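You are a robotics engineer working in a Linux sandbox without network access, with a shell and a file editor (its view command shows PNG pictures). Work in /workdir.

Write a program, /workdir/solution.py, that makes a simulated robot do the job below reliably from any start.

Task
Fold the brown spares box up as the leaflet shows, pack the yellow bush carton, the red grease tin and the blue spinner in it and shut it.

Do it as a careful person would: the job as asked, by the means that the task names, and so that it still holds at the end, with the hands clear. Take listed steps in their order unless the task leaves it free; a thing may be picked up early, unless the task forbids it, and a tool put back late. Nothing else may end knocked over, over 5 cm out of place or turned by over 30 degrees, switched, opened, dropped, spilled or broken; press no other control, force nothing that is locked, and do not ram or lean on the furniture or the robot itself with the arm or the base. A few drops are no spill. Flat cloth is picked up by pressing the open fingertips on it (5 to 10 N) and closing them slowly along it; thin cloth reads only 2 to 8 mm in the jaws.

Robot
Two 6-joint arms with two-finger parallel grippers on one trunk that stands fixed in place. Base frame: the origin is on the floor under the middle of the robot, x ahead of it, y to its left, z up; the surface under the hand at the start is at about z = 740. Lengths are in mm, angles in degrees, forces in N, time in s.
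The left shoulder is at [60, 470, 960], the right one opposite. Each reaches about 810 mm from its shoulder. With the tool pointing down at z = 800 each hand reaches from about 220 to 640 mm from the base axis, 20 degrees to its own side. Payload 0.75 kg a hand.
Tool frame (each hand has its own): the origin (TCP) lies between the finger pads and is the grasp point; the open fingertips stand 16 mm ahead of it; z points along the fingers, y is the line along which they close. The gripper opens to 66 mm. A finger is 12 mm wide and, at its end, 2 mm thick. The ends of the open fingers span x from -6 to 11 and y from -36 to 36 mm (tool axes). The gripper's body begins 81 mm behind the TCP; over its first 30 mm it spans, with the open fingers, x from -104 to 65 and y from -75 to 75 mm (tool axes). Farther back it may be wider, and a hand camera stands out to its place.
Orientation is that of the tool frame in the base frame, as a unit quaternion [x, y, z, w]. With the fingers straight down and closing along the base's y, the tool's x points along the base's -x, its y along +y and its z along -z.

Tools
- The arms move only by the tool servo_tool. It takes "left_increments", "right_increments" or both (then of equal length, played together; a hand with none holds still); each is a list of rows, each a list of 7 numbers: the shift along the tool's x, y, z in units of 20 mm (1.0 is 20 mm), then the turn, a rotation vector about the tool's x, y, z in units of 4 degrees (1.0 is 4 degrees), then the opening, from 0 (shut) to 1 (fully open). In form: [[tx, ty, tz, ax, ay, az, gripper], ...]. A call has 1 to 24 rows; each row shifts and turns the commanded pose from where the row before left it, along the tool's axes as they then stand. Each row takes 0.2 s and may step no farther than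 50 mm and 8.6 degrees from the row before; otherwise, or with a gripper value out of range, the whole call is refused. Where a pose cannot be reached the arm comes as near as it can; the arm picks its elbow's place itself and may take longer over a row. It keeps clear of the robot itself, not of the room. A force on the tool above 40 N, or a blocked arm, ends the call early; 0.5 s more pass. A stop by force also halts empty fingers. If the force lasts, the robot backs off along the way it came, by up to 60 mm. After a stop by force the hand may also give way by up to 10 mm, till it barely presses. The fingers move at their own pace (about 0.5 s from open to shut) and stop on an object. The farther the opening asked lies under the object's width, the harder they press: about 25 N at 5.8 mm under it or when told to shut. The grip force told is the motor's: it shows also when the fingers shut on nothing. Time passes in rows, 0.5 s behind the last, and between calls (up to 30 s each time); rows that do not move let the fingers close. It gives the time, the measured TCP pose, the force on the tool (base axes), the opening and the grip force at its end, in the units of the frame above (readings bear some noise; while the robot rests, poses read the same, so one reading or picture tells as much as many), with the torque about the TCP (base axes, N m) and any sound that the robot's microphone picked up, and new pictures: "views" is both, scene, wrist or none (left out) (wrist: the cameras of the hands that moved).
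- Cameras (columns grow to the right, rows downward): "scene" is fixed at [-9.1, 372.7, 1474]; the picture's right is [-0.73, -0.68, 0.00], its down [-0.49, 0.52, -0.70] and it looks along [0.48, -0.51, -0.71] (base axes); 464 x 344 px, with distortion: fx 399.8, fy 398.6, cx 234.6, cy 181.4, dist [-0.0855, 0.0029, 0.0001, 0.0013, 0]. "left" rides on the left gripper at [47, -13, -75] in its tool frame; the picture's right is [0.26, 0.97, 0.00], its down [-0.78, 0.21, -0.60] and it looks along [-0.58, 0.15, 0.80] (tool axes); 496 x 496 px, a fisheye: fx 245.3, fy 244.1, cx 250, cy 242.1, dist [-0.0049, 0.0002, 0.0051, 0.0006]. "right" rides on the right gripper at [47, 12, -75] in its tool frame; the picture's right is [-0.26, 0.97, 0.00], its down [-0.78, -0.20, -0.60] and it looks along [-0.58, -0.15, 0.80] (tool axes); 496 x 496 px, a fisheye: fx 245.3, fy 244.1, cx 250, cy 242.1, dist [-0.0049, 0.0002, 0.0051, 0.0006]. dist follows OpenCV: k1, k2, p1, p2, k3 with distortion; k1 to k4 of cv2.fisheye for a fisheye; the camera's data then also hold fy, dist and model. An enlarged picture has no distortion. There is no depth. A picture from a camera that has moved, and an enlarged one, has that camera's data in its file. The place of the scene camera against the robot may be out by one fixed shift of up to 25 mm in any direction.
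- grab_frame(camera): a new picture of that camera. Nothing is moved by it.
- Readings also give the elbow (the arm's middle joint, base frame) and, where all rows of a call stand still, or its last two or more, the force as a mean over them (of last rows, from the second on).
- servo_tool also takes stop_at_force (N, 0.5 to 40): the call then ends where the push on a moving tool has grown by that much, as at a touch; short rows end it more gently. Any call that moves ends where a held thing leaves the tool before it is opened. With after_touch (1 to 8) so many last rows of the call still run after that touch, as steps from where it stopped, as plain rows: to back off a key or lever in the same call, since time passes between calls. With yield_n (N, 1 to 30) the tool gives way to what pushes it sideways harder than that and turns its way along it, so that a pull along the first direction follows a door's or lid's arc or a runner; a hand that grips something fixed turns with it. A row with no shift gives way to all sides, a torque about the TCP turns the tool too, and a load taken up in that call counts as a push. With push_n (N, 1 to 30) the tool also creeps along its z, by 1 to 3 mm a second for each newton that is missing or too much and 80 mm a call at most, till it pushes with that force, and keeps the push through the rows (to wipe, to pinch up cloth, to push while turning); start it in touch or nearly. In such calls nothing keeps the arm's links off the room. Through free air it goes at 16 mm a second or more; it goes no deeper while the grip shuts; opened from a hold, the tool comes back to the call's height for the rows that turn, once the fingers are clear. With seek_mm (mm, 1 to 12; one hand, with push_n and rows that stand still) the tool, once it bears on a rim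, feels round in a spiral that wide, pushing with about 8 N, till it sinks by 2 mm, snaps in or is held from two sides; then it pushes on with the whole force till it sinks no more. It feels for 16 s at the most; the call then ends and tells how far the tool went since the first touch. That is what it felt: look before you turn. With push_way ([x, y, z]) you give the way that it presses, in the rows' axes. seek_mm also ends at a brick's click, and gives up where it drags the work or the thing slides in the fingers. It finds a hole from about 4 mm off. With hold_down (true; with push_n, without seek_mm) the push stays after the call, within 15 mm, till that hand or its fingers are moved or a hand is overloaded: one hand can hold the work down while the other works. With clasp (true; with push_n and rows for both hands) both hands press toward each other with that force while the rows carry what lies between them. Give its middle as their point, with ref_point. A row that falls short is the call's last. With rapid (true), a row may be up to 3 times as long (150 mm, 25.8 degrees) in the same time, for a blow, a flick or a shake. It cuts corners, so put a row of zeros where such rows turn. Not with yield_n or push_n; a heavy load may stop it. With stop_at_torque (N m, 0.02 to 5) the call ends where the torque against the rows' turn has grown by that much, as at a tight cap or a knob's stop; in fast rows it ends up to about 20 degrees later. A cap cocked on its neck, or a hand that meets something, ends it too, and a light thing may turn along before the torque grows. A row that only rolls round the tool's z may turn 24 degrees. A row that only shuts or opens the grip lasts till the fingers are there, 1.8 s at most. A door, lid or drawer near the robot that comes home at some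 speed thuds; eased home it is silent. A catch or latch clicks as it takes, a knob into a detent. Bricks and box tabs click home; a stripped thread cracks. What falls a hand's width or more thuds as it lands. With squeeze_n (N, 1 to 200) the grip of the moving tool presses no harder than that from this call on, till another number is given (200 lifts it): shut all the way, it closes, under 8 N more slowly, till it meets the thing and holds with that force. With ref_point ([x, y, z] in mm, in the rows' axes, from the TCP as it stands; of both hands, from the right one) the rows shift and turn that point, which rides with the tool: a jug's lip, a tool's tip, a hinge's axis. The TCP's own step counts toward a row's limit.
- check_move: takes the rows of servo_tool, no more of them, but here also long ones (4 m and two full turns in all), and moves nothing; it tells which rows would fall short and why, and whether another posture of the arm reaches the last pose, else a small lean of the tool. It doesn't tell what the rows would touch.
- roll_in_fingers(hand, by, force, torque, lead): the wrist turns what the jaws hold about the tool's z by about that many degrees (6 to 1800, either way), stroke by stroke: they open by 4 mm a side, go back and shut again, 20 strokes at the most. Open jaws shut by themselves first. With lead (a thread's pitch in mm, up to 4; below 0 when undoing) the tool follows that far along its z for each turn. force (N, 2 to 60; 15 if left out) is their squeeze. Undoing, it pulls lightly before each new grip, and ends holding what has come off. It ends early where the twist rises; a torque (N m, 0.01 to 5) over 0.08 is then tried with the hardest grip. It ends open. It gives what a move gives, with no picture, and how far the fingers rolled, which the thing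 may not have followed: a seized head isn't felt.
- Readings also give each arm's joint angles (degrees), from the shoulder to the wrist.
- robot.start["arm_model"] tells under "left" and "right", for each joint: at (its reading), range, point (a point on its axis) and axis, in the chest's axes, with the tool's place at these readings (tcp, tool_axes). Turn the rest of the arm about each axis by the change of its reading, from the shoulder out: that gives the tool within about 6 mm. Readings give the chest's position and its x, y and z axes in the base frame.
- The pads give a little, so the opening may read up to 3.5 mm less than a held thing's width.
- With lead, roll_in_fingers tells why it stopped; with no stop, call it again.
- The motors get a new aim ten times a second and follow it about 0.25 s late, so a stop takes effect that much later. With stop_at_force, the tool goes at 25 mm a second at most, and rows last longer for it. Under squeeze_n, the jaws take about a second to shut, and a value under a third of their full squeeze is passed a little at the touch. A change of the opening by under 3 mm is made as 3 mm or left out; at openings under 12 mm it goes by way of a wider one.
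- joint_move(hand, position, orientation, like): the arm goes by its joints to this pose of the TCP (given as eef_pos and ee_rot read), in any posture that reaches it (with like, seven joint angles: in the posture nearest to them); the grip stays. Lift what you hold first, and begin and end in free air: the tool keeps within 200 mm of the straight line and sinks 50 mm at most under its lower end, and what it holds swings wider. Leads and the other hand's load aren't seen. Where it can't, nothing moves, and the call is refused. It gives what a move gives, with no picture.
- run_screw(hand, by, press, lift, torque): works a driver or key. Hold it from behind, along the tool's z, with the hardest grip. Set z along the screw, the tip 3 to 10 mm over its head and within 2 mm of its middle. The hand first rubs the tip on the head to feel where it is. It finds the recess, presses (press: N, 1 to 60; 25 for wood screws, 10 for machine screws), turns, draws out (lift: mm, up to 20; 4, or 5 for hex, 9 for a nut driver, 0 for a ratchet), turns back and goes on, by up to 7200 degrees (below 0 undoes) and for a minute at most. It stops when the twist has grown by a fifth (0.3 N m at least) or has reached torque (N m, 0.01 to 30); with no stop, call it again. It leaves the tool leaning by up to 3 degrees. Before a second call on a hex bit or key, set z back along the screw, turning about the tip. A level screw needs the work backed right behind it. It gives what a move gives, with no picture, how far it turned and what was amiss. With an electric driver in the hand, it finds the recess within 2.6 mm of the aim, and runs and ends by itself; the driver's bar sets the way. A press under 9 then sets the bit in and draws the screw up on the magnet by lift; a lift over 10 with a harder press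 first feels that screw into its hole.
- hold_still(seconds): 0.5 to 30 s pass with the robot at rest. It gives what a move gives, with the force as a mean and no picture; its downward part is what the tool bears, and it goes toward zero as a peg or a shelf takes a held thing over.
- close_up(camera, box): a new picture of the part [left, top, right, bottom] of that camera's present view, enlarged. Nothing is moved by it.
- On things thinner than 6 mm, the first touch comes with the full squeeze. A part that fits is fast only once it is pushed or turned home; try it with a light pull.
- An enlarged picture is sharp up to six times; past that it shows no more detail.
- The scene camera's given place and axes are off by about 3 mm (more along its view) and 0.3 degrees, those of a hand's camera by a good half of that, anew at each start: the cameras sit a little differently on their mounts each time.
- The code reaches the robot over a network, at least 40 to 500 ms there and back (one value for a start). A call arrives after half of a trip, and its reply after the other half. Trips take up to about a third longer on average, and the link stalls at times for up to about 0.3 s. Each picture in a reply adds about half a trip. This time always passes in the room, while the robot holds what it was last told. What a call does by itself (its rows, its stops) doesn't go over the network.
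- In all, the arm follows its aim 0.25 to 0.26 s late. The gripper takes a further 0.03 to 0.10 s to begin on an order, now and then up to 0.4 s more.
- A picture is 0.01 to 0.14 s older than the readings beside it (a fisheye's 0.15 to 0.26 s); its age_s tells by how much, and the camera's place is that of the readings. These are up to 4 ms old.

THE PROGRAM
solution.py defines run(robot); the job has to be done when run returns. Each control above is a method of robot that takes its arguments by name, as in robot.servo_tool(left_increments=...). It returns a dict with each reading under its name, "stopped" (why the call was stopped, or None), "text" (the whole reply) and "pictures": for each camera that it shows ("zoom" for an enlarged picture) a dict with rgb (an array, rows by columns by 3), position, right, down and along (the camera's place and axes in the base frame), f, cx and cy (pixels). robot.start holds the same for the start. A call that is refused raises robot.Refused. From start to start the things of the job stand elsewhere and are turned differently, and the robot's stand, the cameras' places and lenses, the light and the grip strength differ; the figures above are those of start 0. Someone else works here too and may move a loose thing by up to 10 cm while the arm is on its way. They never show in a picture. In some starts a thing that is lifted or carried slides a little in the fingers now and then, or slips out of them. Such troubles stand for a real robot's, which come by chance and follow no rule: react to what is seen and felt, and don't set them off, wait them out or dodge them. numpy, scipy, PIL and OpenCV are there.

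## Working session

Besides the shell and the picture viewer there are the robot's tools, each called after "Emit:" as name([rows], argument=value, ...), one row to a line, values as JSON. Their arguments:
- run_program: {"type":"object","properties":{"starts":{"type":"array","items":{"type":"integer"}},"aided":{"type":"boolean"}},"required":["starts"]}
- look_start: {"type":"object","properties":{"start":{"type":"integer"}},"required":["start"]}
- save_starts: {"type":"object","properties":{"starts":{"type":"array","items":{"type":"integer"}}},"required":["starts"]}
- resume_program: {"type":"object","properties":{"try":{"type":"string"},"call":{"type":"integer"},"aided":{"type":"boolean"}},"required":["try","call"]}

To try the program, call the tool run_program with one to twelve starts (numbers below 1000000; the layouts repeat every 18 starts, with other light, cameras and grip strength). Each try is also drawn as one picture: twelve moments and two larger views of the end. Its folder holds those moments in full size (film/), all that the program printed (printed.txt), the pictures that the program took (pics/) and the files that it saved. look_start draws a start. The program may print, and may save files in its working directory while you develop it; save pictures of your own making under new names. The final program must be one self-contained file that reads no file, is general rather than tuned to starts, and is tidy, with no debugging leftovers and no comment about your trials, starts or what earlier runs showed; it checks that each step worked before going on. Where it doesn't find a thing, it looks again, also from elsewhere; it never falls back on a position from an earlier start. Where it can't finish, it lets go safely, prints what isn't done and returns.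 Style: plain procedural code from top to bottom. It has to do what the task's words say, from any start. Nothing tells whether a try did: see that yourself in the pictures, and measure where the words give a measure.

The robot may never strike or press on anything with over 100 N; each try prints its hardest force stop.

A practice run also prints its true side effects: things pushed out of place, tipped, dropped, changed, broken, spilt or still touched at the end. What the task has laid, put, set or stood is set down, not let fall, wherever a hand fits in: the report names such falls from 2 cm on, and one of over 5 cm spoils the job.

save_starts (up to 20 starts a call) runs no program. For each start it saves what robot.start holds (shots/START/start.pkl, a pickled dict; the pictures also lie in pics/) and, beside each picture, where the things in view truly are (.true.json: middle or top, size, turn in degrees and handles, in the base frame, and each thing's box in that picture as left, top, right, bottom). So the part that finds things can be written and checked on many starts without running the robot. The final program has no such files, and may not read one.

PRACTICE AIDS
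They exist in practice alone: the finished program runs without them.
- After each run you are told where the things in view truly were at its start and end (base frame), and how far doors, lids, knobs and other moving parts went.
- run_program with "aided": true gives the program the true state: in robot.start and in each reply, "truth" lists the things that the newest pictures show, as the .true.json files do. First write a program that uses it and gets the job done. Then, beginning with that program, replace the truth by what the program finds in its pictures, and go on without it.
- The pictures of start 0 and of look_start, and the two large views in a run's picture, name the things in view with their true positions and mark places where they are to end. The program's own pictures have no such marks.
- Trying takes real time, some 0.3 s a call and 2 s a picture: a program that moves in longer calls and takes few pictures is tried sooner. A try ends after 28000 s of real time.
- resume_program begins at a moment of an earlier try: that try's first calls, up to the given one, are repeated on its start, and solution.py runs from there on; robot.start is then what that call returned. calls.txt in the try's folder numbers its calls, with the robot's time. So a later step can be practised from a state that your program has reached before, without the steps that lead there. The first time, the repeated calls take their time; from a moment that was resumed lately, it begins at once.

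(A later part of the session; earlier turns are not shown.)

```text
start 301: the program ran to its end; ended at 1298 s after 770 calls; force stops 0; side effects: none; picture: runs/102_start301/film.png
truly, at the start (base frame, mm): brown spares box middle [417.0, -46.0, 749.0], turned 179.0 degrees; yellow bush carton middle [491.0, 203.0, 758.0], turned 45.0 degrees; brown spares box inside top [417.0, -47.0, 751.0], turned 179.0 degrees; red grease tin middle [307.0, 148.0, 758.0], turned -29.0 degrees; blue spinner middle [351.0, 270.0, 758.0], turned -152.0 degrees; brown spares box right side middle [310.0, -44.0, 749.0], turned to -0.0 degrees (shut 90.0, open 0.0); brown spares box right back ear middle [308.0, -155.0, 749.0], turned to 0.0 degrees (shut 90.0, open 0.0); purple plug middle [493.0, 391.0, 746.0], turned 90.0 degrees; black work board middle [416.0, -92.0, 744.0], turned -91.0 degrees; brown spares box back wall middle [415.0, -158.0, 749.0], turned to -0.0 degrees (shut 90.0, open 0.0); red plug middle [493.0, 433.0, 746.0], turned 90.0 degrees; white plug middle [493.0, 475.0, 746.0], turned 90.0 degrees; brown spares box right front ear middle [312.0, 69.0, 749.0], turned to -0.0 degrees (shut 90.0, open 0.0); brown spares box front wall middle [419.0, 67.0, 749.0], turned to -0.0 degrees (shut 90.0, open 0.0); brown spares box inner wall middle [420.0, 124.0, 749.0], turned to 0.0 degrees (shut 90.0, open 0.0); brown spares box right lid wing middle [316.0, -266.0, 749.0], turned to 0.0 degrees (shut 90.0, open 0.0)
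truly, at the end (base frame, mm): brown spares box middle [377.0, -7.0, 749.0], turned 177.0 degrees; yellow bush carton middle [350.0, 15.0, 761.0], turned -93.0 degrees; brown spares box inside top [377.0, -9.0, 751.0], turned 177.0 degrees; red grease tin middle [349.0, -44.0, 761.0], turned -33.0 degrees; blue spinner middle [405.0, -12.0, 761.0], turned -156.0 degrees; purple plug middle [493.0, 391.0, 746.0], turned 90.0 degrees; red plug middle [493.0, 433.0, 746.0], turned 90.0 degrees; brown spares box wall top middle [382.0, 76.0, 801.0], turned to 80.3 degrees (shut 90.0, open 0.0); brown spares box right front ear middle [329.0, 79.0, 775.0], turned to 89.6 degrees (shut 90.0, open 0.0); white plug middle [493.0, 475.0, 746.0], turned 90.0 degrees; brown spares box front wall middle [382.0, 79.0, 775.0], turned to 89.5 degrees (shut 90.0, open 0.0); brown spares box lid flap middle [381.0, 68.0, 787.0], turned to 89.1 degrees (shut 90.0, open 0.0); brown spares box inner wall middle [382.0, 72.0, 776.0], turned to 98.8 degrees (shut 90.0, open 0.0); purple lead middle [612.0, 390.0, 743.0]; brown spares box lid middle [376.0, -15.0, 804.0], turned to 90.1 degrees (shut 90.0, open 0.0); red lead middle [612.0, 433.0, 743.0]
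truly, parts that move: brown spares box right side turns from 90 (shut) to 0 (open) degrees: -0 at the start, -0 to 144.3 on the way, 89.1 at the end; brown spares box right back ear turns from 90 (shut) to 0 (open) degrees: 0 at the start, -22.5 to 149.1 on the way, 89.4 at the end; brown spares box back wall turns from 90 (shut) to 0 (open) degrees: -0 at the start, -1.7 to 87.7 on the way, 87.3 at the end; brown spares box right front ear turns from 90 (shut) to 0 (open) degrees: -0 at the start, -22.5 to 148.4 on the way, 89.6 at the end; brown spares box front wall turns from 90 (shut) to 0 (open) degrees: -0 at the start, -0 to 91.4 on the way, 89.5 at the end; brown spares box inner wall turns from 90 (shut) to 0 (open) degrees: 0 at the start, 0 to 110.8 on the way, 98.8 at the end; brown spares box right lid wing turns from 90 (shut) to 0 (open) degrees: 0 at the start, 0 to 156.3 on the way, 92.5 at the end; brown spares box left side turns from 90 (shut) to 0 (open) degrees: -0 at the start, -0 to 141.9 on the way, 90.7 at the end
The box is folded, packed and shut.

start 302: the program ran to its end; ended at 1469 s after 797 calls; force stops 0; side effects: none; picture: runs/102_start302/film.png
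truly, at the start (base frame, mm): brown spares box middle [404.0, -55.0, 749.0], turned -179.0 degrees; yellow bush carton middle [549.0, 270.0, 758.0], turned 12.0 degrees; brown spares box inside top [404.0, -56.0, 751.0], turned -179.0 degrees; red grease tin middle [482.0, 282.0, 758.0], turned 2.0 degrees; blue spinner middle [545.0, 166.0, 758.0], turned 18.0 degrees; purple plug middle [493.0, 391.0, 746.0], turned 90.0 degrees; red plug middle [493.0, 433.0, 746.0], turned 90.0 degrees; brown spares box inner wall middle [403.0, 115.0, 749.0], turned to 0.0 degrees (shut 90.0, open 0.0); white plug middle [493.0, 475.0, 746.0], turned 90.0 degrees; brown spares box wall top middle [403.0, 86.0, 749.0], turned to -0.0 degrees (shut 90.0, open 0.0); brown spares box right side middle [297.0, -56.0, 749.0], turned to -0.0 degrees (shut 90.0, open 0.0); brown spares box right front ear middle [296.0, 57.0, 749.0], turned to -0.0 degrees (shut 90.0, open 0.0); brown spares box front wall middle [403.0, 57.0, 749.0], turned to -0.0 degrees (shut 90.0, open 0.0); purple lead middle [612.0, 390.0, 743.0]; brown spares box right back ear middle [299.0, -168.0, 749.0], turned to 0.0 degrees (shut 90.0, open 0.0); black work board middle [405.0, -101.0, 744.0], turned -89.0 degrees
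truly, at the end (base frame, mm): brown spares box middle [385.0, -4.0, 749.0], turned 179.0 degrees; yellow bush carton middle [356.0, 18.0, 761.0], turned -91.0 degrees; brown spares box inside top [385.0, -6.0, 751.0], turned 179.0 degrees; red grease tin middle [359.0, -42.0, 761.0], turned -29.0 degrees; blue spinner middle [413.0, -11.0, 761.0], turned 17.0 degrees; purple plug middle [493.0, 391.0, 746.0], turned 90.0 degrees; brown spares box wall top middle [386.0, 79.0, 801.0], turned to 83.8 degrees (shut 90.0, open 0.0); red plug middle [493.0, 433.0, 746.0], turned 90.0 degrees; brown spares box right front ear middle [334.0, 80.0, 775.0], turned to 89.6 degrees (shut 90.0, open 0.0); brown spares box front wall middle [386.0, 83.0, 775.0], turned to 89.5 degrees (shut 90.0, open 0.0); brown spares box lid flap middle [386.0, 71.0, 781.0], turned to 88.1 degrees (shut 90.0, open 0.0); brown spares box inner wall middle [386.0, 75.0, 776.0], turned to 95.4 degrees (shut 90.0, open 0.0); white plug middle [493.0, 475.0, 746.0], turned 90.0 degrees; brown spares box lid middle [385.0, -11.0, 801.0], turned to 91.7 degrees (shut 90.0, open 0.0); purple lead middle [612.0, 390.0, 743.0]; brown spares box right lid wing middle [309.0, -7.0, 781.0], turned to 90.7 degrees (shut 90.0, open 0.0)
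truly, parts that move: brown spares box inner wall turns from 90 (shut) to 0 (open) degrees: 0 at the start, 0 to 110.6 on the way, 95.4 at the end; brown spares box wall top turns from 90 (shut) to 0 (open) degrees: -0 at the start, -0 to 97.5 on the way, 83.8 at the end; brown spares box right side turns from 90 (shut) to 0 (open) degrees: -0 at the start, -0 to 146.7 on the way, 89.2 at the end; brown spares box right front ear turns from 90 (shut) to 0 (open) degrees: -0 at the start, -27.9 to 148.4 on the way, 89.6 at the end; brown spares box front wall turns from 90 (shut) to 0 (open) degrees: -0 at the start, -0 to 91.3 on the way, 89.5 at the end; brown spares box right back ear turns from 90 (shut) to 0 (open) degrees: 0 at the start, -27.9 to 148.9 on the way, 89.4 at the end; brown spares box back wall turns from 90 (shut) to 0 (open) degrees: -0 at the start, -1.8 to 87.9 on the way, 87.9 at the end; brown spares box lid turns from 90 (shut) to 0 (open) degrees: 0 at the start, -5.1 to 91.7 on the way, 91.7 at the end
The box is folded, packed and shut.

start 303: the program ran to its end; ended at 1561 s after 832 calls; force stops 0; side effects: none; picture: runs/102_start303/film.png
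truly, at the start (base frame, mm): brown spares box middle [470.0, -138.0, 749.0], turned -180.0 degrees; yellow bush carton middle [329.0, 201.0, 758.0], turned 33.0 degrees; brown spares box inside top [470.0, -139.0, 751.0], turned -180.0 degrees; red grease tin middle [562.0, 153.0, 758.0], turned -78.0 degrees; blue spinner middle [383.0, 93.0, 758.0], turned 30.0 degrees; brown spares box right front ear middle [362.0, -26.0, 749.0], turned to -0.0 degrees (shut 90.0, open 0.0); brown spares box right side middle [363.0, -138.0, 749.0], turned to -0.0 degrees (shut 90.0, open 0.0); brown spares box front wall middle [469.0, -25.0, 749.0], turned to -0.0 degrees (shut 90.0, open 0.0); brown spares box inner wall middle [469.0, 32.0, 749.0], turned to 0.0 degrees (shut 90.0, open 0.0); brown spares box right back ear middle [363.0, -250.0, 749.0], turned to 0.0 degrees (shut 90.0, open 0.0); brown spares box wall top middle [469.0, 4.0, 749.0], turned to -0.0 degrees (shut 90.0, open 0.0); black work board middle [470.0, -184.0, 744.0], turned -90.0 degrees; purple plug middle [543.0, 291.0, 746.0], turned 90.0 degrees; brown spares box back wall middle [470.0, -250.0, 749.0], turned to -0.0 degrees (shut 90.0, open 0.0); red plug middle [543.0, 333.0, 746.0], turned 90.0 degrees; brown spares box left front ear middle [576.0, -25.0, 749.0], turned to -0.0 degrees (shut 90.0, open 0.0)
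truly, at the end (base frame, mm): brown spares box middle [380.0, -11.0, 749.0], turned 175.0 degrees; yellow bush carton middle [356.0, 12.0, 761.0], turned -94.0 degrees; brown spares box inside top [379.0, -12.0, 751.0], turned 175.0 degrees; red grease tin middle [351.0, -45.0, 761.0], turned 69.0 degrees; blue spinner middle [408.0, -17.0, 761.0], turned 29.0 degrees; brown spares box wall top middle [386.0, 73.0, 801.0], turned to 88.3 degrees (shut 90.0, open 0.0); red plug middle [543.0, 333.0, 746.0], turned 90.0 degrees; brown spares box right front ear middle [334.0, 77.0, 775.0], turned to 89.6 degrees (shut 90.0, open 0.0); purple plug middle [543.0, 291.0, 746.0], turned 90.0 degrees; white plug middle [543.0, 375.0, 746.0], turned 90.0 degrees; brown spares box front wall middle [386.0, 76.0, 775.0], turned to 89.4 degrees (shut 90.0, open 0.0); brown spares box lid flap middle [385.0, 64.0, 783.0], turned to 88.3 degrees (shut 90.0, open 0.0); black work board middle [468.0, -182.0, 744.0], turned -90.0 degrees; brown spares box lid middle [379.0, -18.0, 802.0], turned to 91.2 degrees (shut 90.0, open 0.0); brown spares box right lid wing middle [303.0, -8.0, 783.0], turned to 92.7 degrees (shut 90.0, open 0.0); brown spares box right side middle [298.0, -4.0, 775.0], turned to 89.2 degrees (shut 90.0, open 0.0)
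truly, parts that move: brown spares box right front ear turns from 90 (shut) to 0 (open) degrees: -0 at the start, -27.2 to 148.5 on the way, 89.6 at the end; brown spares box right side turns from 90 (shut) to 0 (open) degrees: -0 at the start, -0 to 145.9 on the way, 89.2 at the end; brown spares box front wall turns from 90 (shut) to 0 (open) degrees: -0 at the start, -0 to 91.1 on the way, 89.4 at the end; brown spares box inner wall turns from 90 (shut) to 0 (open) degrees: 0 at the start, 0 to 110.5 on the way, 90.9 at the end; brown spares box right back ear turns from 90 (shut) to 0 (open) degrees: 0 at the start, -27.2 to 148.7 on the way, 89.4 at the end; brown spares box wall top turns from 90 (shut) to 0 (open) degrees: -0 at the start, -0 to 97.6 on the way, 88.3 at the end; brown spares box back wall turns from 90 (shut) to 0 (open) degrees: -0 at the start, -1.7 to 87.4 on the way, 87.4 at the end; brown spares box left front ear turns from 90 (shut) to 0 (open) degrees: -0 at the start, -13 to 147.5 on the way, 89.6 at the end
The box is folded, packed and shut.

start 304: the program ran to its end; ended at 1299 s after 780 calls; force stops 0; side effects: none; picture: runs/102_start304/film.png
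truly, at the start (base frame, mm): brown spares box middle [401.0, -91.0, 749.0], turned -179.0 degrees; yellow bush carton middle [538.0, 190.0, 758.0], turned 15.0 degrees; brown spares box inside top [401.0, -93.0, 751.0], turned -179.0 degrees; red grease tin middle [350.0, 255.0, 757.0], turned 146.0 degrees; blue spinner middle [407.0, 146.0, 758.0], turned 151.0 degrees; purple plug middle [493.0, 341.0, 746.0], turned 90.0 degrees; red plug middle [493.0, 383.0, 746.0], turned 90.0 degrees; brown spares box right side middle [294.0, -94.0, 749.0], turned to -0.0 degrees (shut 90.0, open 0.0); white plug middle [493.0, 425.0, 746.0], turned 90.0 degrees; black work board middle [402.0, -138.0, 744.0], turned -89.0 degrees; brown spares box right front ear middle [291.0, 19.0, 749.0], turned to -0.0 degrees (shut 90.0, open 0.0); brown spares box front wall middle [398.0, 21.0, 749.0], turned to -0.0 degrees (shut 90.0, open 0.0); purple lead middle [612.0, 340.0, 743.0]; brown spares box right back ear middle [297.0, -206.0, 749.0], turned to 0.0 degrees (shut 90.0, open 0.0); red lead middle [612.0, 383.0, 743.0]; brown spares box back wall middle [404.0, -204.0, 749.0], turned to -0.0 degrees (shut 90.0, open 0.0)
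truly, at the end (base frame, mm): brown spares box middle [386.0, -3.0, 749.0], turned 178.0 degrees; yellow bush carton middle [357.0, 22.0, 761.0], turned -92.0 degrees; brown spares box inside top [386.0, -5.0, 751.0], turned 178.0 degrees; red grease tin middle [360.0, -38.0, 761.0], turned 143.0 degrees; blue spinner middle [413.0, -7.0, 761.0], turned 154.0 degrees; purple plug middle [493.0, 341.0, 746.0], turned 90.0 degrees; red plug middle [493.0, 383.0, 746.0], turned 90.0 degrees; white plug middle [493.0, 425.0, 746.0], turned 90.0 degrees; brown spares box wall top middle [389.0, 80.0, 801.0], turned to 82.9 degrees (shut 90.0, open 0.0); brown spares box right front ear middle [336.0, 82.0, 775.0], turned to 89.6 degrees (shut 90.0, open 0.0); brown spares box front wall middle [389.0, 84.0, 775.0], turned to 89.5 degrees (shut 90.0, open 0.0); brown spares box lid flap middle [389.0, 72.0, 783.0], turned to 88.6 degrees (shut 90.0, open 0.0); brown spares box inner wall middle [389.0, 76.0, 776.0], turned to 96.2 degrees (shut 90.0, open 0.0); purple lead middle [612.0, 340.0, 743.0]; red lead middle [612.0, 383.0, 743.0]; black work board middle [400.0, -137.0, 744.0], turned -89.0 degrees
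truly, parts that move: brown spares box right side turns from 90 (shut) to 0 (open) degrees: -0 at the start, -0 to 146.5 on the way, 89.1 at the end; brown spares box right front ear turns from 90 (shut) to 0 (open) degrees: -0 at the start, -27.9 to 148.8 on the way, 89.6 at the end; brown spares box front wall turns from 90 (shut) to 0 (open) degrees: -0 at the start, -0 to 90.7 on the way, 89.5 at the end; brown spares box right back ear turns from 90 (shut) to 0 (open) degrees: 0 at the start, -27.9 to 148.5 on the way, 89.4 at the end; brown spares box back wall turns from 90 (shut) to 0 (open) degrees: -0 at the start, -1.7 to 87.7 on the way, 87.7 at the end; brown spares box wall top turns from 90 (shut) to 0 (open) degrees: 0 at the start, 0 to 97.8 on the way, 82.9 at the end; brown spares box left side turns from 90 (shut) to 0 (open) degrees: -0 at the start, -0 to 143 on the way, 91.3 at the end; brown spares box inner wall turns from 90 (shut) to 0 (open) degrees: 0 at the start, 0 to 111 on the way, 96.2 at the end
The box is folded, packed and shut.

start 305: the program ran to its end; ended at 1441 s after 807 calls; force stops 0; side effects: none; picture: runs/102_start305/film.png
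truly, at the start (base frame, mm): brown spares box middle [395.0, -148.0, 749.0], turned -179.0 degrees; yellow bush carton middle [385.0, 131.0, 758.0], turned 24.0 degrees; brown spares box inside top [395.0, -149.0, 751.0], turned -179.0 degrees; red grease tin middle [509.0, 39.0, 758.0], turned 162.0 degrees; blue spinner middle [282.0, 26.0, 758.0], turned 111.0 degrees; brown spares box inner wall middle [393.0, 22.0, 749.0], turned to 0.0 degrees (shut 90.0, open 0.0); brown spares box wall top middle [393.0, -7.0, 749.0], turned to -0.0 degrees (shut 90.0, open 0.0); brown spares box front wall middle [393.0, -35.0, 749.0], turned to -0.0 degrees (shut 90.0, open 0.0); purple plug middle [493.0, 291.0, 746.0], turned 90.0 degrees; brown spares box right side middle [288.0, -149.0, 749.0], turned to -0.0 degrees (shut 90.0, open 0.0); brown spares box left front ear middle [500.0, -34.0, 749.0], turned to -0.0 degrees (shut 90.0, open 0.0); brown spares box right front ear middle [286.0, -37.0, 749.0], turned to -0.0 degrees (shut 90.0, open 0.0); red plug middle [493.0, 333.0, 746.0], turned 90.0 degrees; brown spares box right back ear middle [290.0, -261.0, 749.0], turned to 0.0 degrees (shut 90.0, open 0.0); black work board middle [396.0, -194.0, 744.0], turned -89.0 degrees; brown spares box back wall middle [397.0, -260.0, 749.0], turned to -0.0 degrees (shut 90.0, open 0.0)
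truly, at the end (base frame, mm): brown spares box middle [389.0, -5.0, 749.0], turned 179.0 degrees; yellow bush carton middle [361.0, 15.0, 761.0], turned -91.0 degrees; brown spares box inside top [389.0, -7.0, 751.0], turned 179.0 degrees; red grease tin middle [366.0, -43.0, 761.0], turned 131.0 degrees; blue spinner middle [416.0, -9.0, 761.0], turned 109.0 degrees; purple plug middle [493.0, 291.0, 746.0], turned 90.0 degrees; brown spares box wall top middle [391.0, 78.0, 801.0], turned to 86.6 degrees (shut 90.0, open 0.0); brown spares box right front ear middle [338.0, 79.0, 775.0], turned to 89.6 degrees (shut 90.0, open 0.0); brown spares box front wall middle [391.0, 81.0, 775.0], turned to 89.4 degrees (shut 90.0, open 0.0); brown spares box lid flap middle [391.0, 70.0, 785.0], turned to 89.7 degrees (shut 90.0, open 0.0); brown spares box inner wall middle [391.0, 74.0, 776.0], turned to 92.6 degrees (shut 90.0, open 0.0); black work board middle [394.0, -193.0, 744.0], turned -89.0 degrees; red lead middle [612.0, 333.0, 743.0]; purple lead middle [612.0, 290.0, 743.0]; white lead middle [612.0, 375.0, 743.0]; brown spares box lid middle [389.0, -12.0, 803.0], turned to 89.9 degrees (shut 90.0, open 0.0)
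truly, parts that move: brown spares box inner wall turns from 90 (shut) to 0 (open) degrees: 0 at the start, 0 to 111.1 on the way, 92.6 at the end; brown spares box wall top turns from 90 (shut) to 0 (open) degrees: -0 at the start, -0 to 97.5 on the way, 86.6 at the end; brown spares box front wall turns from 90 (shut) to 0 (open) degrees: -0 at the start, -0 to 90.6 on the way, 89.4 at the end; brown spares box right side turns from 90 (shut) to 0 (open) degrees: -0 at the start, -0 to 146.9 on the way, 89.1 at the end; brown spares box left front ear turns from 90 (shut) to 0 (open) degrees: -0 at the start, -19.3 to 148.1 on the way, 89.6 at the end; brown spares box right front ear turns from 90 (shut) to 0 (open) degrees: -0 at the start, -28.1 to 148.8 on the way, 89.6 at the end; brown spares box right back ear turns from 90 (shut) to 0 (open) degrees: 0 at the start, -28 to 148.8 on the way, 89.5 at the end; brown spares box back wall turns from 90 (shut) to 0 (open) degrees: -0 at the start, -1.8 to 88.3 on the way, 88.3 at the end
The box is folded, packed and shut.

start 306: the program ran to its end; ended at 1419 s after 843 calls; force stops 0; side effects: none; picture: runs/102_start306/film.png
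truly, at the start (base frame, mm): brown spares box middle [482.0, -146.0, 749.0], turned 170.0 degrees; yellow bush carton middle [297.0, 60.0, 758.0], turned -88.0 degrees; brown spares box inside top [481.0, -148.0, 751.0], turned 170.0 degrees; red grease tin middle [481.0, 205.0, 755.0], turned -33.0 degrees; blue spinner middle [314.0, 159.0, 758.0], turned -101.0 degrees; brown spares box right side middle [376.0, -127.0, 749.0], turned to -0.0 degrees (shut 90.0, open 0.0); brown spares box right back ear middle [356.0, -237.0, 749.0], turned to 0.0 degrees (shut 90.0, open 0.0); brown spares box right front ear middle [396.0, -17.0, 749.0], turned to -0.0 degrees (shut 90.0, open 0.0); black work board middle [454.0, -198.0, 744.0], turned -89.0 degrees; brown spares box back wall middle [462.0, -257.0, 749.0], turned to -0.0 degrees (shut 90.0, open 0.0); brown spares box front wall middle [502.0, -36.0, 749.0], turned to -0.0 degrees (shut 90.0, open 0.0); purple plug middle [543.0, 291.0, 746.0], turned 90.0 degrees; brown spares box wall top middle [507.0, -8.0, 749.0], turned to 0.0 degrees (shut 90.0, open 0.0); red plug middle [543.0, 333.0, 746.0], turned 90.0 degrees; brown spares box right lid wing middle [347.0, -348.0, 749.0], turned to 0.0 degrees (shut 90.0, open 0.0); brown spares box inner wall middle [512.0, 20.0, 749.0], turned to 0.0 degrees (shut 90.0, open 0.0)
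truly, at the end (base frame, mm): brown spares box middle [388.0, 2.0, 749.0], turned 178.0 degrees; yellow bush carton middle [364.0, 20.0, 761.0], turned -92.0 degrees; brown spares box inside top [388.0, 0.0, 751.0], turned 178.0 degrees; red grease tin middle [363.0, -36.0, 761.0], turned -35.0 degrees; blue spinner middle [416.0, -2.0, 761.0], turned -102.0 degrees; brown spares box wall top middle [391.0, 85.0, 800.0], turned to 94.8 degrees (shut 90.0, open 0.0); brown spares box right front ear middle [339.0, 87.0, 775.0], turned to 89.6 degrees (shut 90.0, open 0.0); brown spares box front wall middle [391.0, 88.0, 775.0], turned to 89.5 degrees (shut 90.0, open 0.0); brown spares box lid flap middle [391.0, 77.0, 783.0], turned to 88.3 degrees (shut 90.0, open 0.0); red plug middle [543.0, 333.0, 746.0], turned 90.0 degrees; purple plug middle [543.0, 291.0, 746.0], turned 90.0 degrees; brown spares box inner wall middle [391.0, 81.0, 775.0], turned to 84.3 degrees (shut 90.0, open 0.0); white plug middle [543.0, 375.0, 746.0], turned 90.0 degrees; black work board middle [454.0, -196.0, 744.0], turned -89.0 degrees; brown spares box lid middle [388.0, -6.0, 802.0], turned to 91.2 degrees (shut 90.0, open 0.0); brown spares box right lid wing middle [312.0, 1.0, 783.0], turned to 91.8 degrees (shut 90.0, open 0.0)
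truly, parts that move: brown spares box right side turns from 90 (shut) to 0 (open) degrees: -0 at the start, -0 to 147.2 on the way, 89.8 at the end; brown spares box right back ear turns from 90 (shut) to 0 (open) degrees: 0 at the start, -29.8 to 148.6 on the way, 89.4 at the end; brown spares box right front ear turns from 90 (shut) to 0 (open) degrees: -0 at the start, -29.9 to 148.9 on the way, 89.6 at the end; brown spares box back wall turns from 90 (shut) to 0 (open) degrees: -0 at the start, -1.7 to 88.2 on the way, 87.4 at the end; brown spares box front wall turns from 90 (shut) to 0 (open) degrees: -0 at the start, -0 to 90.7 on the way, 89.5 at the end; brown spares box wall top turns from 90 (shut) to 0 (open) degrees: 0 at the start, 0 to 97.6 on the way, 94.8 at the end; brown spares box right lid wing turns from 90 (shut) to 0 (open) degrees: 0 at the start, 0 to 154.5 on the way, 91.8 at the end; brown spares box inner wall turns from 90 (shut) to 0 (open) degrees: 0 at the start, 0 to 108.5 on the way, 84.3 at the end
The box is folded, packed and shut.

start 307: the program ran to its end; ended at 1561 s after 873 calls; force stops 0; side effects: none; picture: runs/102_start307/film.png
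truly, at the start (base frame, mm): brown spares box middle [444.0, -206.0, 749.0], turned 180.0 degrees; yellow bush carton middle [610.0, 48.0, 758.0], turned -142.0 degrees; brown spares box inside top [444.0, -208.0, 751.0], turned 180.0 degrees; red grease tin middle [434.0, 106.0, 758.0], turned -144.0 degrees; blue spinner middle [320.0, 90.0, 758.0], turned -81.0 degrees; brown spares box right front ear middle [338.0, -93.0, 749.0], turned to -0.0 degrees (shut 90.0, open 0.0); brown spares box right side middle [337.0, -206.0, 749.0], turned to -0.0 degrees (shut 90.0, open 0.0); brown spares box front wall middle [445.0, -94.0, 749.0], turned to -0.0 degrees (shut 90.0, open 0.0); brown spares box wall top middle [445.0, -65.0, 749.0], turned to -0.0 degrees (shut 90.0, open 0.0); brown spares box inner wall middle [445.0, -37.0, 749.0], turned to 0.0 degrees (shut 90.0, open 0.0); black work board middle [444.0, -253.0, 744.0], turned -90.0 degrees; brown spares box right back ear middle [337.0, -317.0, 749.0], turned to 0.0 degrees (shut 90.0, open 0.0); brown spares box back wall middle [444.0, -319.0, 749.0], turned to -0.0 degrees (shut 90.0, open 0.0); purple plug middle [543.0, 241.0, 746.0], turned 90.0 degrees; brown spares box left front ear middle [552.0, -95.0, 749.0], turned to -0.0 degrees (shut 90.0, open 0.0); brown spares box left side middle [551.0, -207.0, 749.0], turned to -0.0 degrees (shut 90.0, open 0.0)
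truly, at the end (base frame, mm): brown spares box middle [381.0, 2.0, 749.0], turned 176.0 degrees; yellow bush carton middle [356.0, 29.0, 761.0], turned -94.0 degrees; brown spares box inside top [381.0, 0.0, 751.0], turned 176.0 degrees; red grease tin middle [354.0, -34.0, 761.0], turned -149.0 degrees; blue spinner middle [409.0, -2.0, 761.0], turned -85.0 degrees; brown spares box wall top middle [387.0, 85.0, 801.0], turned to 82.9 degrees (shut 90.0, open 0.0); brown spares box right front ear middle [335.0, 89.0, 775.0], turned to 89.6 degrees (shut 90.0, open 0.0); brown spares box front wall middle [387.0, 88.0, 775.0], turned to 89.5 degrees (shut 90.0, open 0.0); brown spares box lid flap middle [387.0, 77.0, 784.0], turned to 88.7 degrees (shut 90.0, open 0.0); white plug middle [543.0, 325.0, 746.0], turned 90.0 degrees; brown spares box inner wall middle [387.0, 81.0, 776.0], turned to 96.2 degrees (shut 90.0, open 0.0); red plug middle [543.0, 283.0, 746.0], turned 90.0 degrees; purple plug middle [543.0, 241.0, 746.0], turned 90.0 degrees; black work board middle [443.0, -252.0, 744.0], turned -90.0 degrees; brown spares box right lid wing middle [305.0, 4.0, 783.0], turned to 92.5 degrees (shut 90.0, open 0.0); brown spares box lid middle [380.0, -5.0, 803.0], turned to 90.8 degrees (shut 90.0, open 0.0)
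truly, parts that move: brown spares box right front ear turns from 90 (shut) to 0 (open) degrees: -0 at the start, -19 to 148.7 on the way, 89.6 at the end; brown spares box right side turns from 90 (shut) to 0 (open) degrees: -0 at the start, -0 to 143 on the way, 89.1 at the end; brown spares box front wall turns from 90 (shut) to 0 (open) degrees: -0 at the start, -0 to 90.7 on the way, 89.5 at the end; brown spares box wall top turns from 90 (shut) to 0 (open) degrees: -0 at the start, -0 to 97.4 on the way, 82.9 at the end; brown spares box inner wall turns from 90 (shut) to 0 (open) degrees: 0 at the start, 0 to 109.9 on the way, 96.2 at the end; brown spares box right back ear turns from 90 (shut) to 0 (open) degrees: 0 at the start, -19 to 149.2 on the way, 89.4 at the end; brown spares box back wall turns from 90 (shut) to 0 (open) degrees: -0 at the start, -1.7 to 87.8 on the way, 87.5 at the end; brown spares box left front ear turns from 90 (shut) to 0 (open) degrees: -0 at the start, -20.7 to 147.6 on the way, 89.6 at the end
The box is folded, packed and shut.

start 308: the program ran to its end; ended at 1470 s after 896 calls; force stops 0; side effects: none; picture: runs/102_start308/film.png
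truly, at the start (base frame, mm): brown spares box middle [493.0, -263.0, 749.0], turned -180.0 degrees; yellow bush carton middle [503.0, -4.0, 758.0], turned 1.0 degrees; brown spares box inside top [493.0, -265.0, 751.0], turned -180.0 degrees; red grease tin middle [467.0, 133.0, 758.0], turned 124.0 degrees; blue spinner middle [300.0, 8.0, 758.0], turned 158.0 degrees; brown spares box right side middle [386.0, -264.0, 749.0], turned to -0.0 degrees (shut 90.0, open 0.0); brown spares box right front ear middle [385.0, -152.0, 749.0], turned to -0.0 degrees (shut 90.0, open 0.0); black work board middle [449.0, -239.0, 744.0], turned -88.0 degrees; brown spares box right back ear middle [387.0, -376.0, 749.0], turned to 0.0 degrees (shut 90.0, open 0.0); brown spares box front wall middle [492.0, -151.0, 749.0], turned to -0.0 degrees (shut 90.0, open 0.0); brown spares box wall top middle [492.0, -122.0, 749.0], turned to -0.0 degrees (shut 90.0, open 0.0); brown spares box inner wall middle [492.0, -94.0, 749.0], turned to -0.0 degrees (shut 90.0, open 0.0); brown spares box back wall middle [494.0, -376.0, 749.0], turned to -0.0 degrees (shut 90.0, open 0.0); brown spares box left side middle [600.0, -262.0, 749.0], turned to -0.0 degrees (shut 90.0, open 0.0); brown spares box right lid wing middle [398.0, -487.0, 749.0], turned to 0.0 degrees (shut 90.0, open 0.0); brown spares box left front ear middle [599.0, -150.0, 749.0], turned to -0.0 degrees (shut 90.0, open 0.0)
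truly, at the end (base frame, mm): brown spares box middle [391.0, -5.0, 749.0], turned 178.0 degrees; yellow bush carton middle [365.0, 19.0, 761.0], turned 88.0 degrees; brown spares box inside top [391.0, -7.0, 751.0], turned 178.0 degrees; red grease tin middle [366.0, -43.0, 761.0], turned 122.0 degrees; blue spinner middle [421.0, -10.0, 761.0], turned 157.0 degrees; brown spares box wall top middle [394.0, 79.0, 801.0], turned to 86.0 degrees (shut 90.0, open 0.0); brown spares box right front ear middle [341.0, 80.0, 775.0], turned to 89.6 degrees (shut 90.0, open 0.0); white plug middle [543.0, 325.0, 746.0], turned 90.0 degrees; red plug middle [543.0, 283.0, 746.0], turned 90.0 degrees; brown spares box lid flap middle [393.0, 70.0, 789.0], turned to 89.7 degrees (shut 90.0, open 0.0); brown spares box front wall middle [394.0, 82.0, 775.0], turned to 89.4 degrees (shut 90.0, open 0.0); brown spares box inner wall middle [394.0, 75.0, 776.0], turned to 93.2 degrees (shut 90.0, open 0.0); purple plug middle [543.0, 241.0, 746.0], turned 90.0 degrees; black work board middle [448.0, -238.0, 744.0], turned -88.0 degrees; brown spares box right lid wing middle [314.0, -5.0, 786.0], turned to 89.3 degrees (shut 90.0, open 0.0); brown spares box lid middle [391.0, -12.0, 805.0], turned to 89.2 degrees (shut 90.0, open 0.0)
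truly, parts that move: brown spares box right side turns from 90 (shut) to 0 (open) degrees: -0 at the start, -0 to 145.4 on the way, 89.1 at the end; brown spares box right front ear turns from 90 (shut) to 0 (open) degrees: -0 at the start, -25.8 to 148.3 on the way, 89.6 at the end; brown spares box right back ear turns from 90 (shut) to 0 (open) degrees: 0 at the start, -25.7 to 148.8 on the way, 89.4 at the end; brown spares box front wall turns from 90 (shut) to 0 (open) degrees: -0 at the start, -0 to 90.8 on the way, 89.4 at the end; brown spares box wall top turns from 90 (shut) to 0 (open) degrees: -0 at the start, -0 to 97.6 on the way, 86 at the end; brown spares box inner wall turns from 90 (shut) to 0 (open) degrees: -0 at the start, -0 to 106.3 on the way, 93.2 at the end; brown spares box back wall turns from 90 (shut) to 0 (open) degrees: -0 at the start, -1.7 to 88.6 on the way, 87.3 at the end; brown spares box left side turns from 90 (shut) to 0 (open) degrees: -0 at the start, -0 to 142.8 on the way, 90.4 at the end
While folding the front wall: the front wall did not rise.
The box is folded, packed and shut.

start 309: the program ran to its end; ended at 1451 s after 838 calls; force stops 0; side effects: none; picture: runs/102_start309/film.png
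truly, at the start (base frame, mm): brown spares box middle [456.0, -78.0, 749.0], turned 180.0 degrees; yellow bush carton middle [607.0, 166.0, 758.0], turned 176.0 degrees; brown spares box inside top [456.0, -79.0, 751.0], turned 180.0 degrees; red grease tin middle [542.0, 183.0, 758.0], turned 178.0 degrees; blue spinner middle [352.0, 223.0, 758.0], turned 139.0 degrees; brown spares box right side middle [349.0, -77.0, 749.0], turned to -0.0 degrees (shut 90.0, open 0.0); brown spares box right front ear middle [350.0, 35.0, 749.0], turned to -0.0 degrees (shut 90.0, open 0.0); brown spares box right back ear middle [349.0, -189.0, 749.0], turned to 0.0 degrees (shut 90.0, open 0.0); black work board middle [456.0, -124.0, 744.0], turned -90.0 degrees; brown spares box front wall middle [457.0, 35.0, 749.0], turned to -0.0 degrees (shut 90.0, open 0.0); purple plug middle [543.0, 341.0, 746.0], turned 90.0 degrees; brown spares box back wall middle [456.0, -190.0, 749.0], turned to -0.0 degrees (shut 90.0, open 0.0); brown spares box wall top middle [457.0, 63.0, 749.0], turned to -0.0 degrees (shut 90.0, open 0.0); red plug middle [543.0, 383.0, 746.0], turned 90.0 degrees; brown spares box inner wall middle [457.0, 92.0, 749.0], turned to 0.0 degrees (shut 90.0, open 0.0); white plug middle [543.0, 425.0, 746.0], turned 90.0 degrees
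truly, at the end (base frame, mm): brown spares box middle [383.0, 4.0, 749.0], turned 178.0 degrees; yellow bush carton middle [357.0, 26.0, 761.0], turned -92.0 degrees; brown spares box inside top [383.0, 2.0, 751.0], turned 178.0 degrees; red grease tin middle [355.0, -30.0, 761.0], turned 146.0 degrees; blue spinner middle [411.0, 0.0, 761.0], turned 135.0 degrees; brown spares box wall top middle [386.0, 88.0, 800.0], turned to 94.6 degrees (shut 90.0, open 0.0); brown spares box right front ear middle [333.0, 89.0, 775.0], turned to 89.6 degrees (shut 90.0, open 0.0); brown spares box front wall middle [386.0, 91.0, 775.0], turned to 89.5 degrees (shut 90.0, open 0.0); brown spares box lid flap middle [385.0, 79.0, 786.0], turned to 88.9 degrees (shut 90.0, open 0.0); purple plug middle [543.0, 341.0, 746.0], turned 90.0 degrees; brown spares box inner wall middle [385.0, 84.0, 775.0], turned to 84.6 degrees (shut 90.0, open 0.0); white plug middle [543.0, 425.0, 746.0], turned 90.0 degrees; brown spares box lid middle [383.0, -3.0, 804.0], turned to 90.3 degrees (shut 90.0, open 0.0); brown spares box right lid wing middle [307.0, 3.0, 784.0], turned to 92.2 degrees (shut 90.0, open 0.0); brown spares box right side middle [302.0, 6.0, 775.0], turned to 90.0 degrees (shut 90.0, open 0.0); brown spares box back wall middle [381.0, -84.0, 775.0], turned to 87.4 degrees (shut 90.0, open 0.0)
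truly, parts that move: brown spares box right side turns from 90 (shut) to 0 (open) degrees: -0 at the start, -0 to 146.8 on the way, 90 at the end; brown spares box right front ear turns from 90 (shut) to 0 (open) degrees: -0 at the start, -27.9 to 148.5 on the way, 89.6 at the end; brown spares box right back ear turns from 90 (shut) to 0 (open) degrees: 0 at the start, -27.9 to 148.4 on the way, 89.5 at the end; brown spares box front wall turns from 90 (shut) to 0 (open) degrees: -0 at the start, -0 to 90.9 on the way, 89.5 at the end; brown spares box back wall turns from 90 (shut) to 0 (open) degrees: -0 at the start, -1.7 to 88 on the way, 87.4 at the end; brown spares box wall top turns from 90 (shut) to 0 (open) degrees: -0 at the start, -0 to 97.5 on the way, 94.6 at the end; brown spares box inner wall turns from 90 (shut) to 0 (open) degrees: 0 at the start, 0 to 108.8 on the way, 84.6 at the end; brown spares box left side turns from 90 (shut) to 0 (open) degrees: -0 at the start, -0 to 137.8 on the way, 91.3 at the end
The box is folded, packed and shut.
```

```bash
cd /workdir; python - <<'EOF'
import cv2,glob,numpy as np
t=[]
for s in [205,211,*range(300,310)]:
    f=sorted(glob.glob(f'runs/102_start{s}/pics/*_right.png'),key=lambda f:int(f.split('/')[-1].split('_')[0]))[-1]
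    im=cv2.resize(cv2.imread(f)[20:330,110:450],(374,341),interpolation=cv2.INTER_CUBIC); cv2.putText(im,str(s),(5,20),0,0.7,(0,255,255),2); t.append(im)
cv2.imwrite('v.png',np.vstack([np.hstack(t[i:i+4]) for i in range(0,12,4)]))
EOF
cmp solution.py runs/102_start308/solution.py && echo same
```

```text
same
```

View /workdir/v.png

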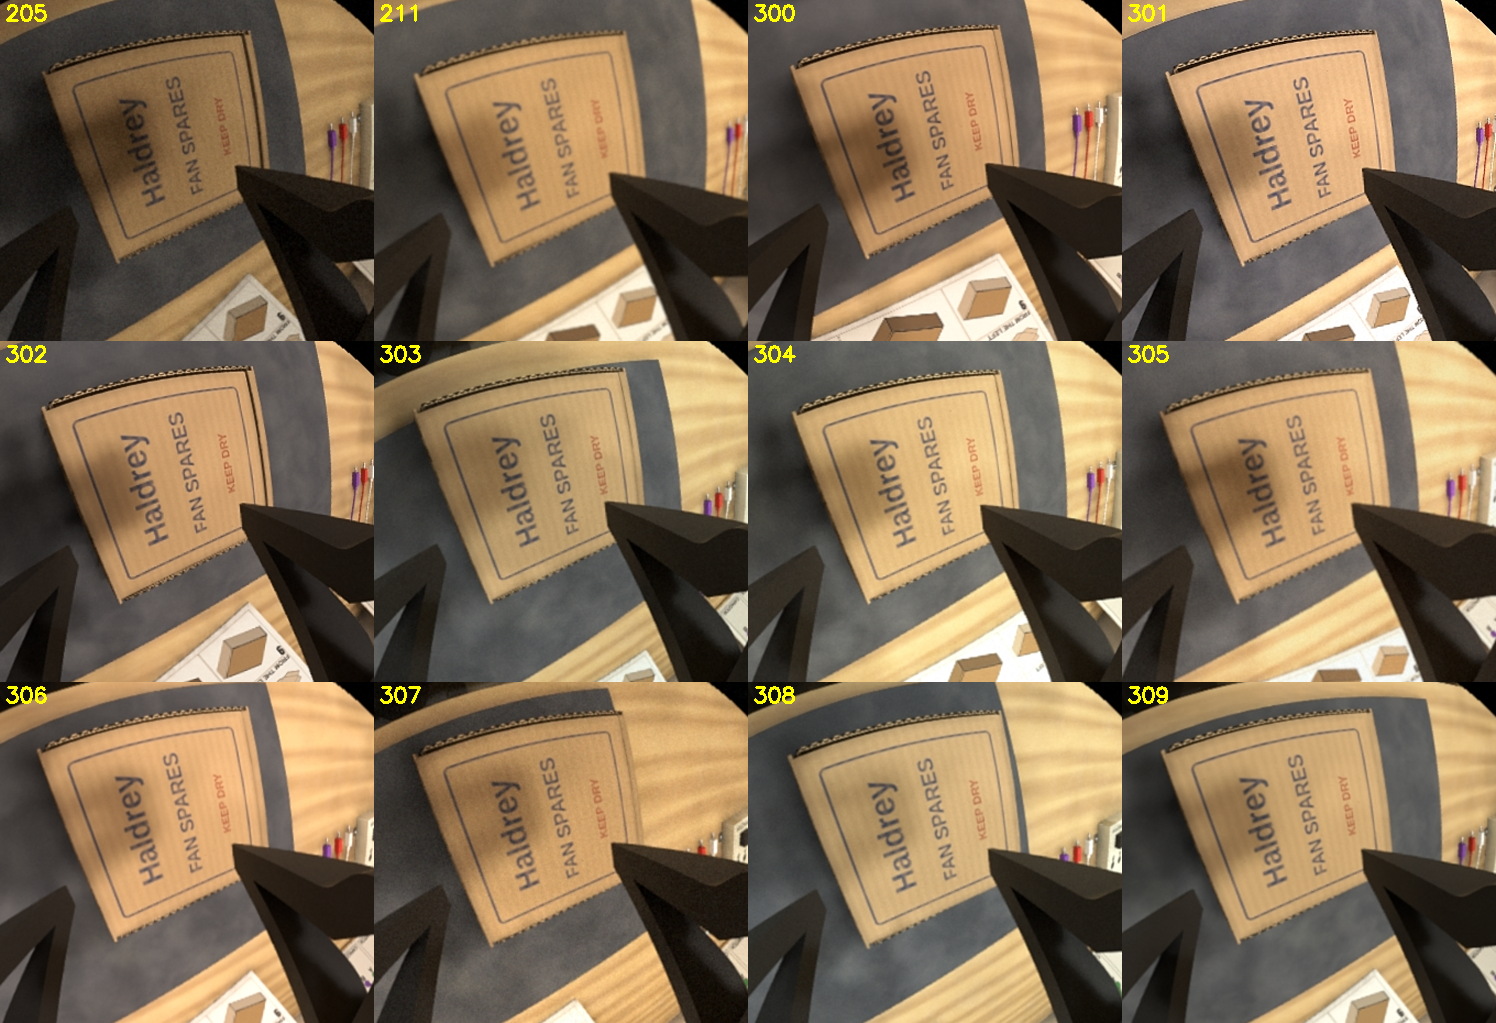

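View /workdir/runs/102_start308/film.png

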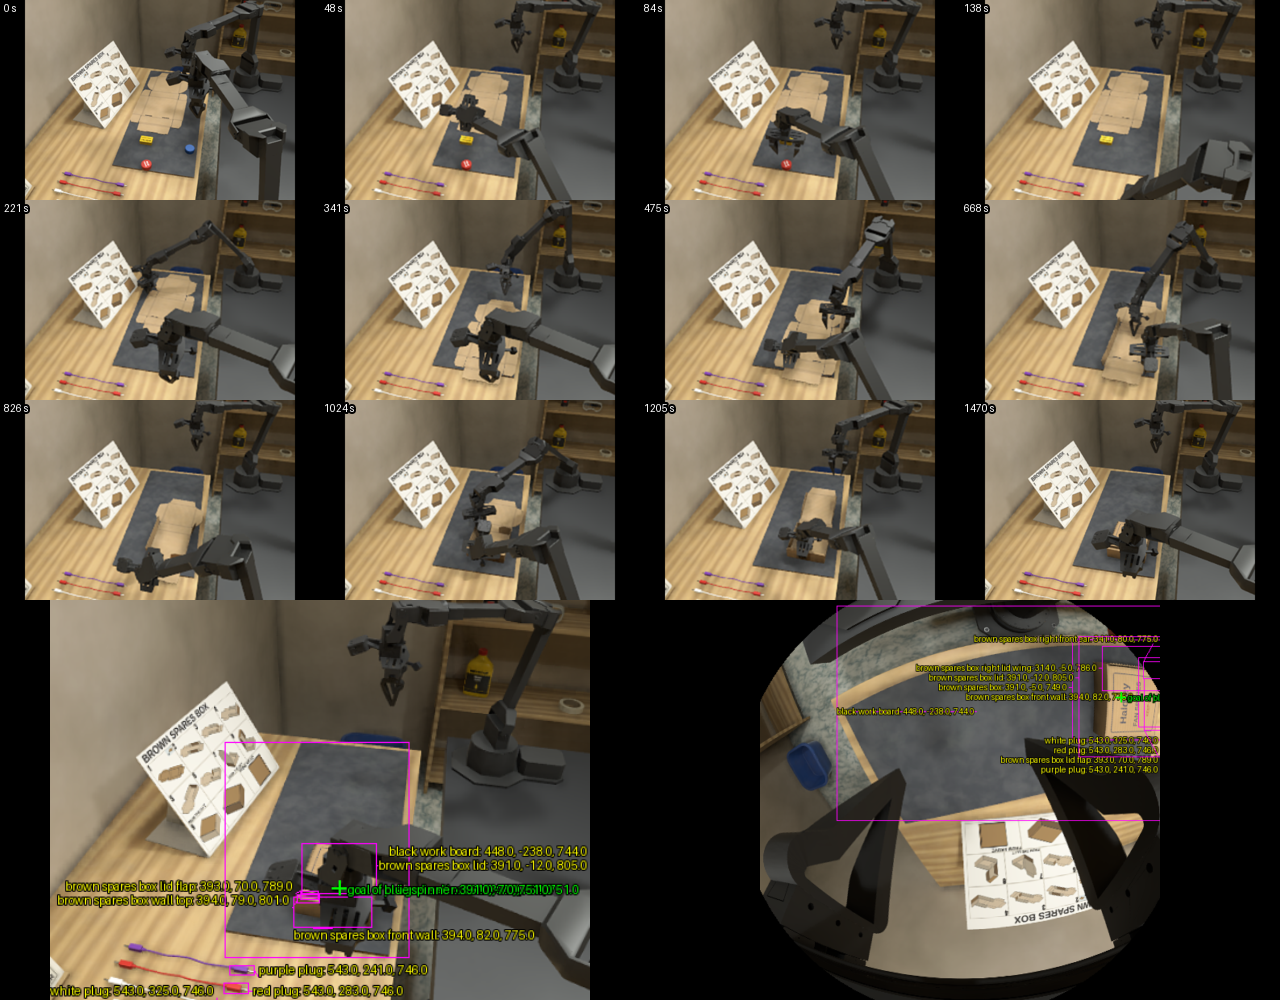

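```bash
cd /workdir; grep -nE "open\(|pickle|truth|imwrite|imread|import |print\(|TODO|debug|trial[^s]|earlier run" solution.py | grep -v "for trial\|lambda trial"; awk 'length>120' solution.py | wc -l; for d in runs/102_start*; do cmp -s solution.py $d/solution.py || echo differs $d; done; grep -H "While\|Not done" runs/102_start*/printed.txt
```

```text
7:import re
8:from contextlib import suppress
10:import cv2
11:import numpy as np
12:from scipy.optimize import least_squares
13:from scipy.spatial.transform import Rotation
1934:            print(f'While {words}: {trouble}.')
1940:                print(f'While letting go: {trouble}.')
1948:            print('Not done: ' + ', '.join(words for words, _ in STEPS[index:]) + '.')
1950:    print('The box is folded, packed and shut.')
0
runs/102_start205/printed.txt:While clearing the board: a thing slipped out of the fingers.
runs/102_start308/printed.txt:While folding the front wall: the front wall did not rise.
```

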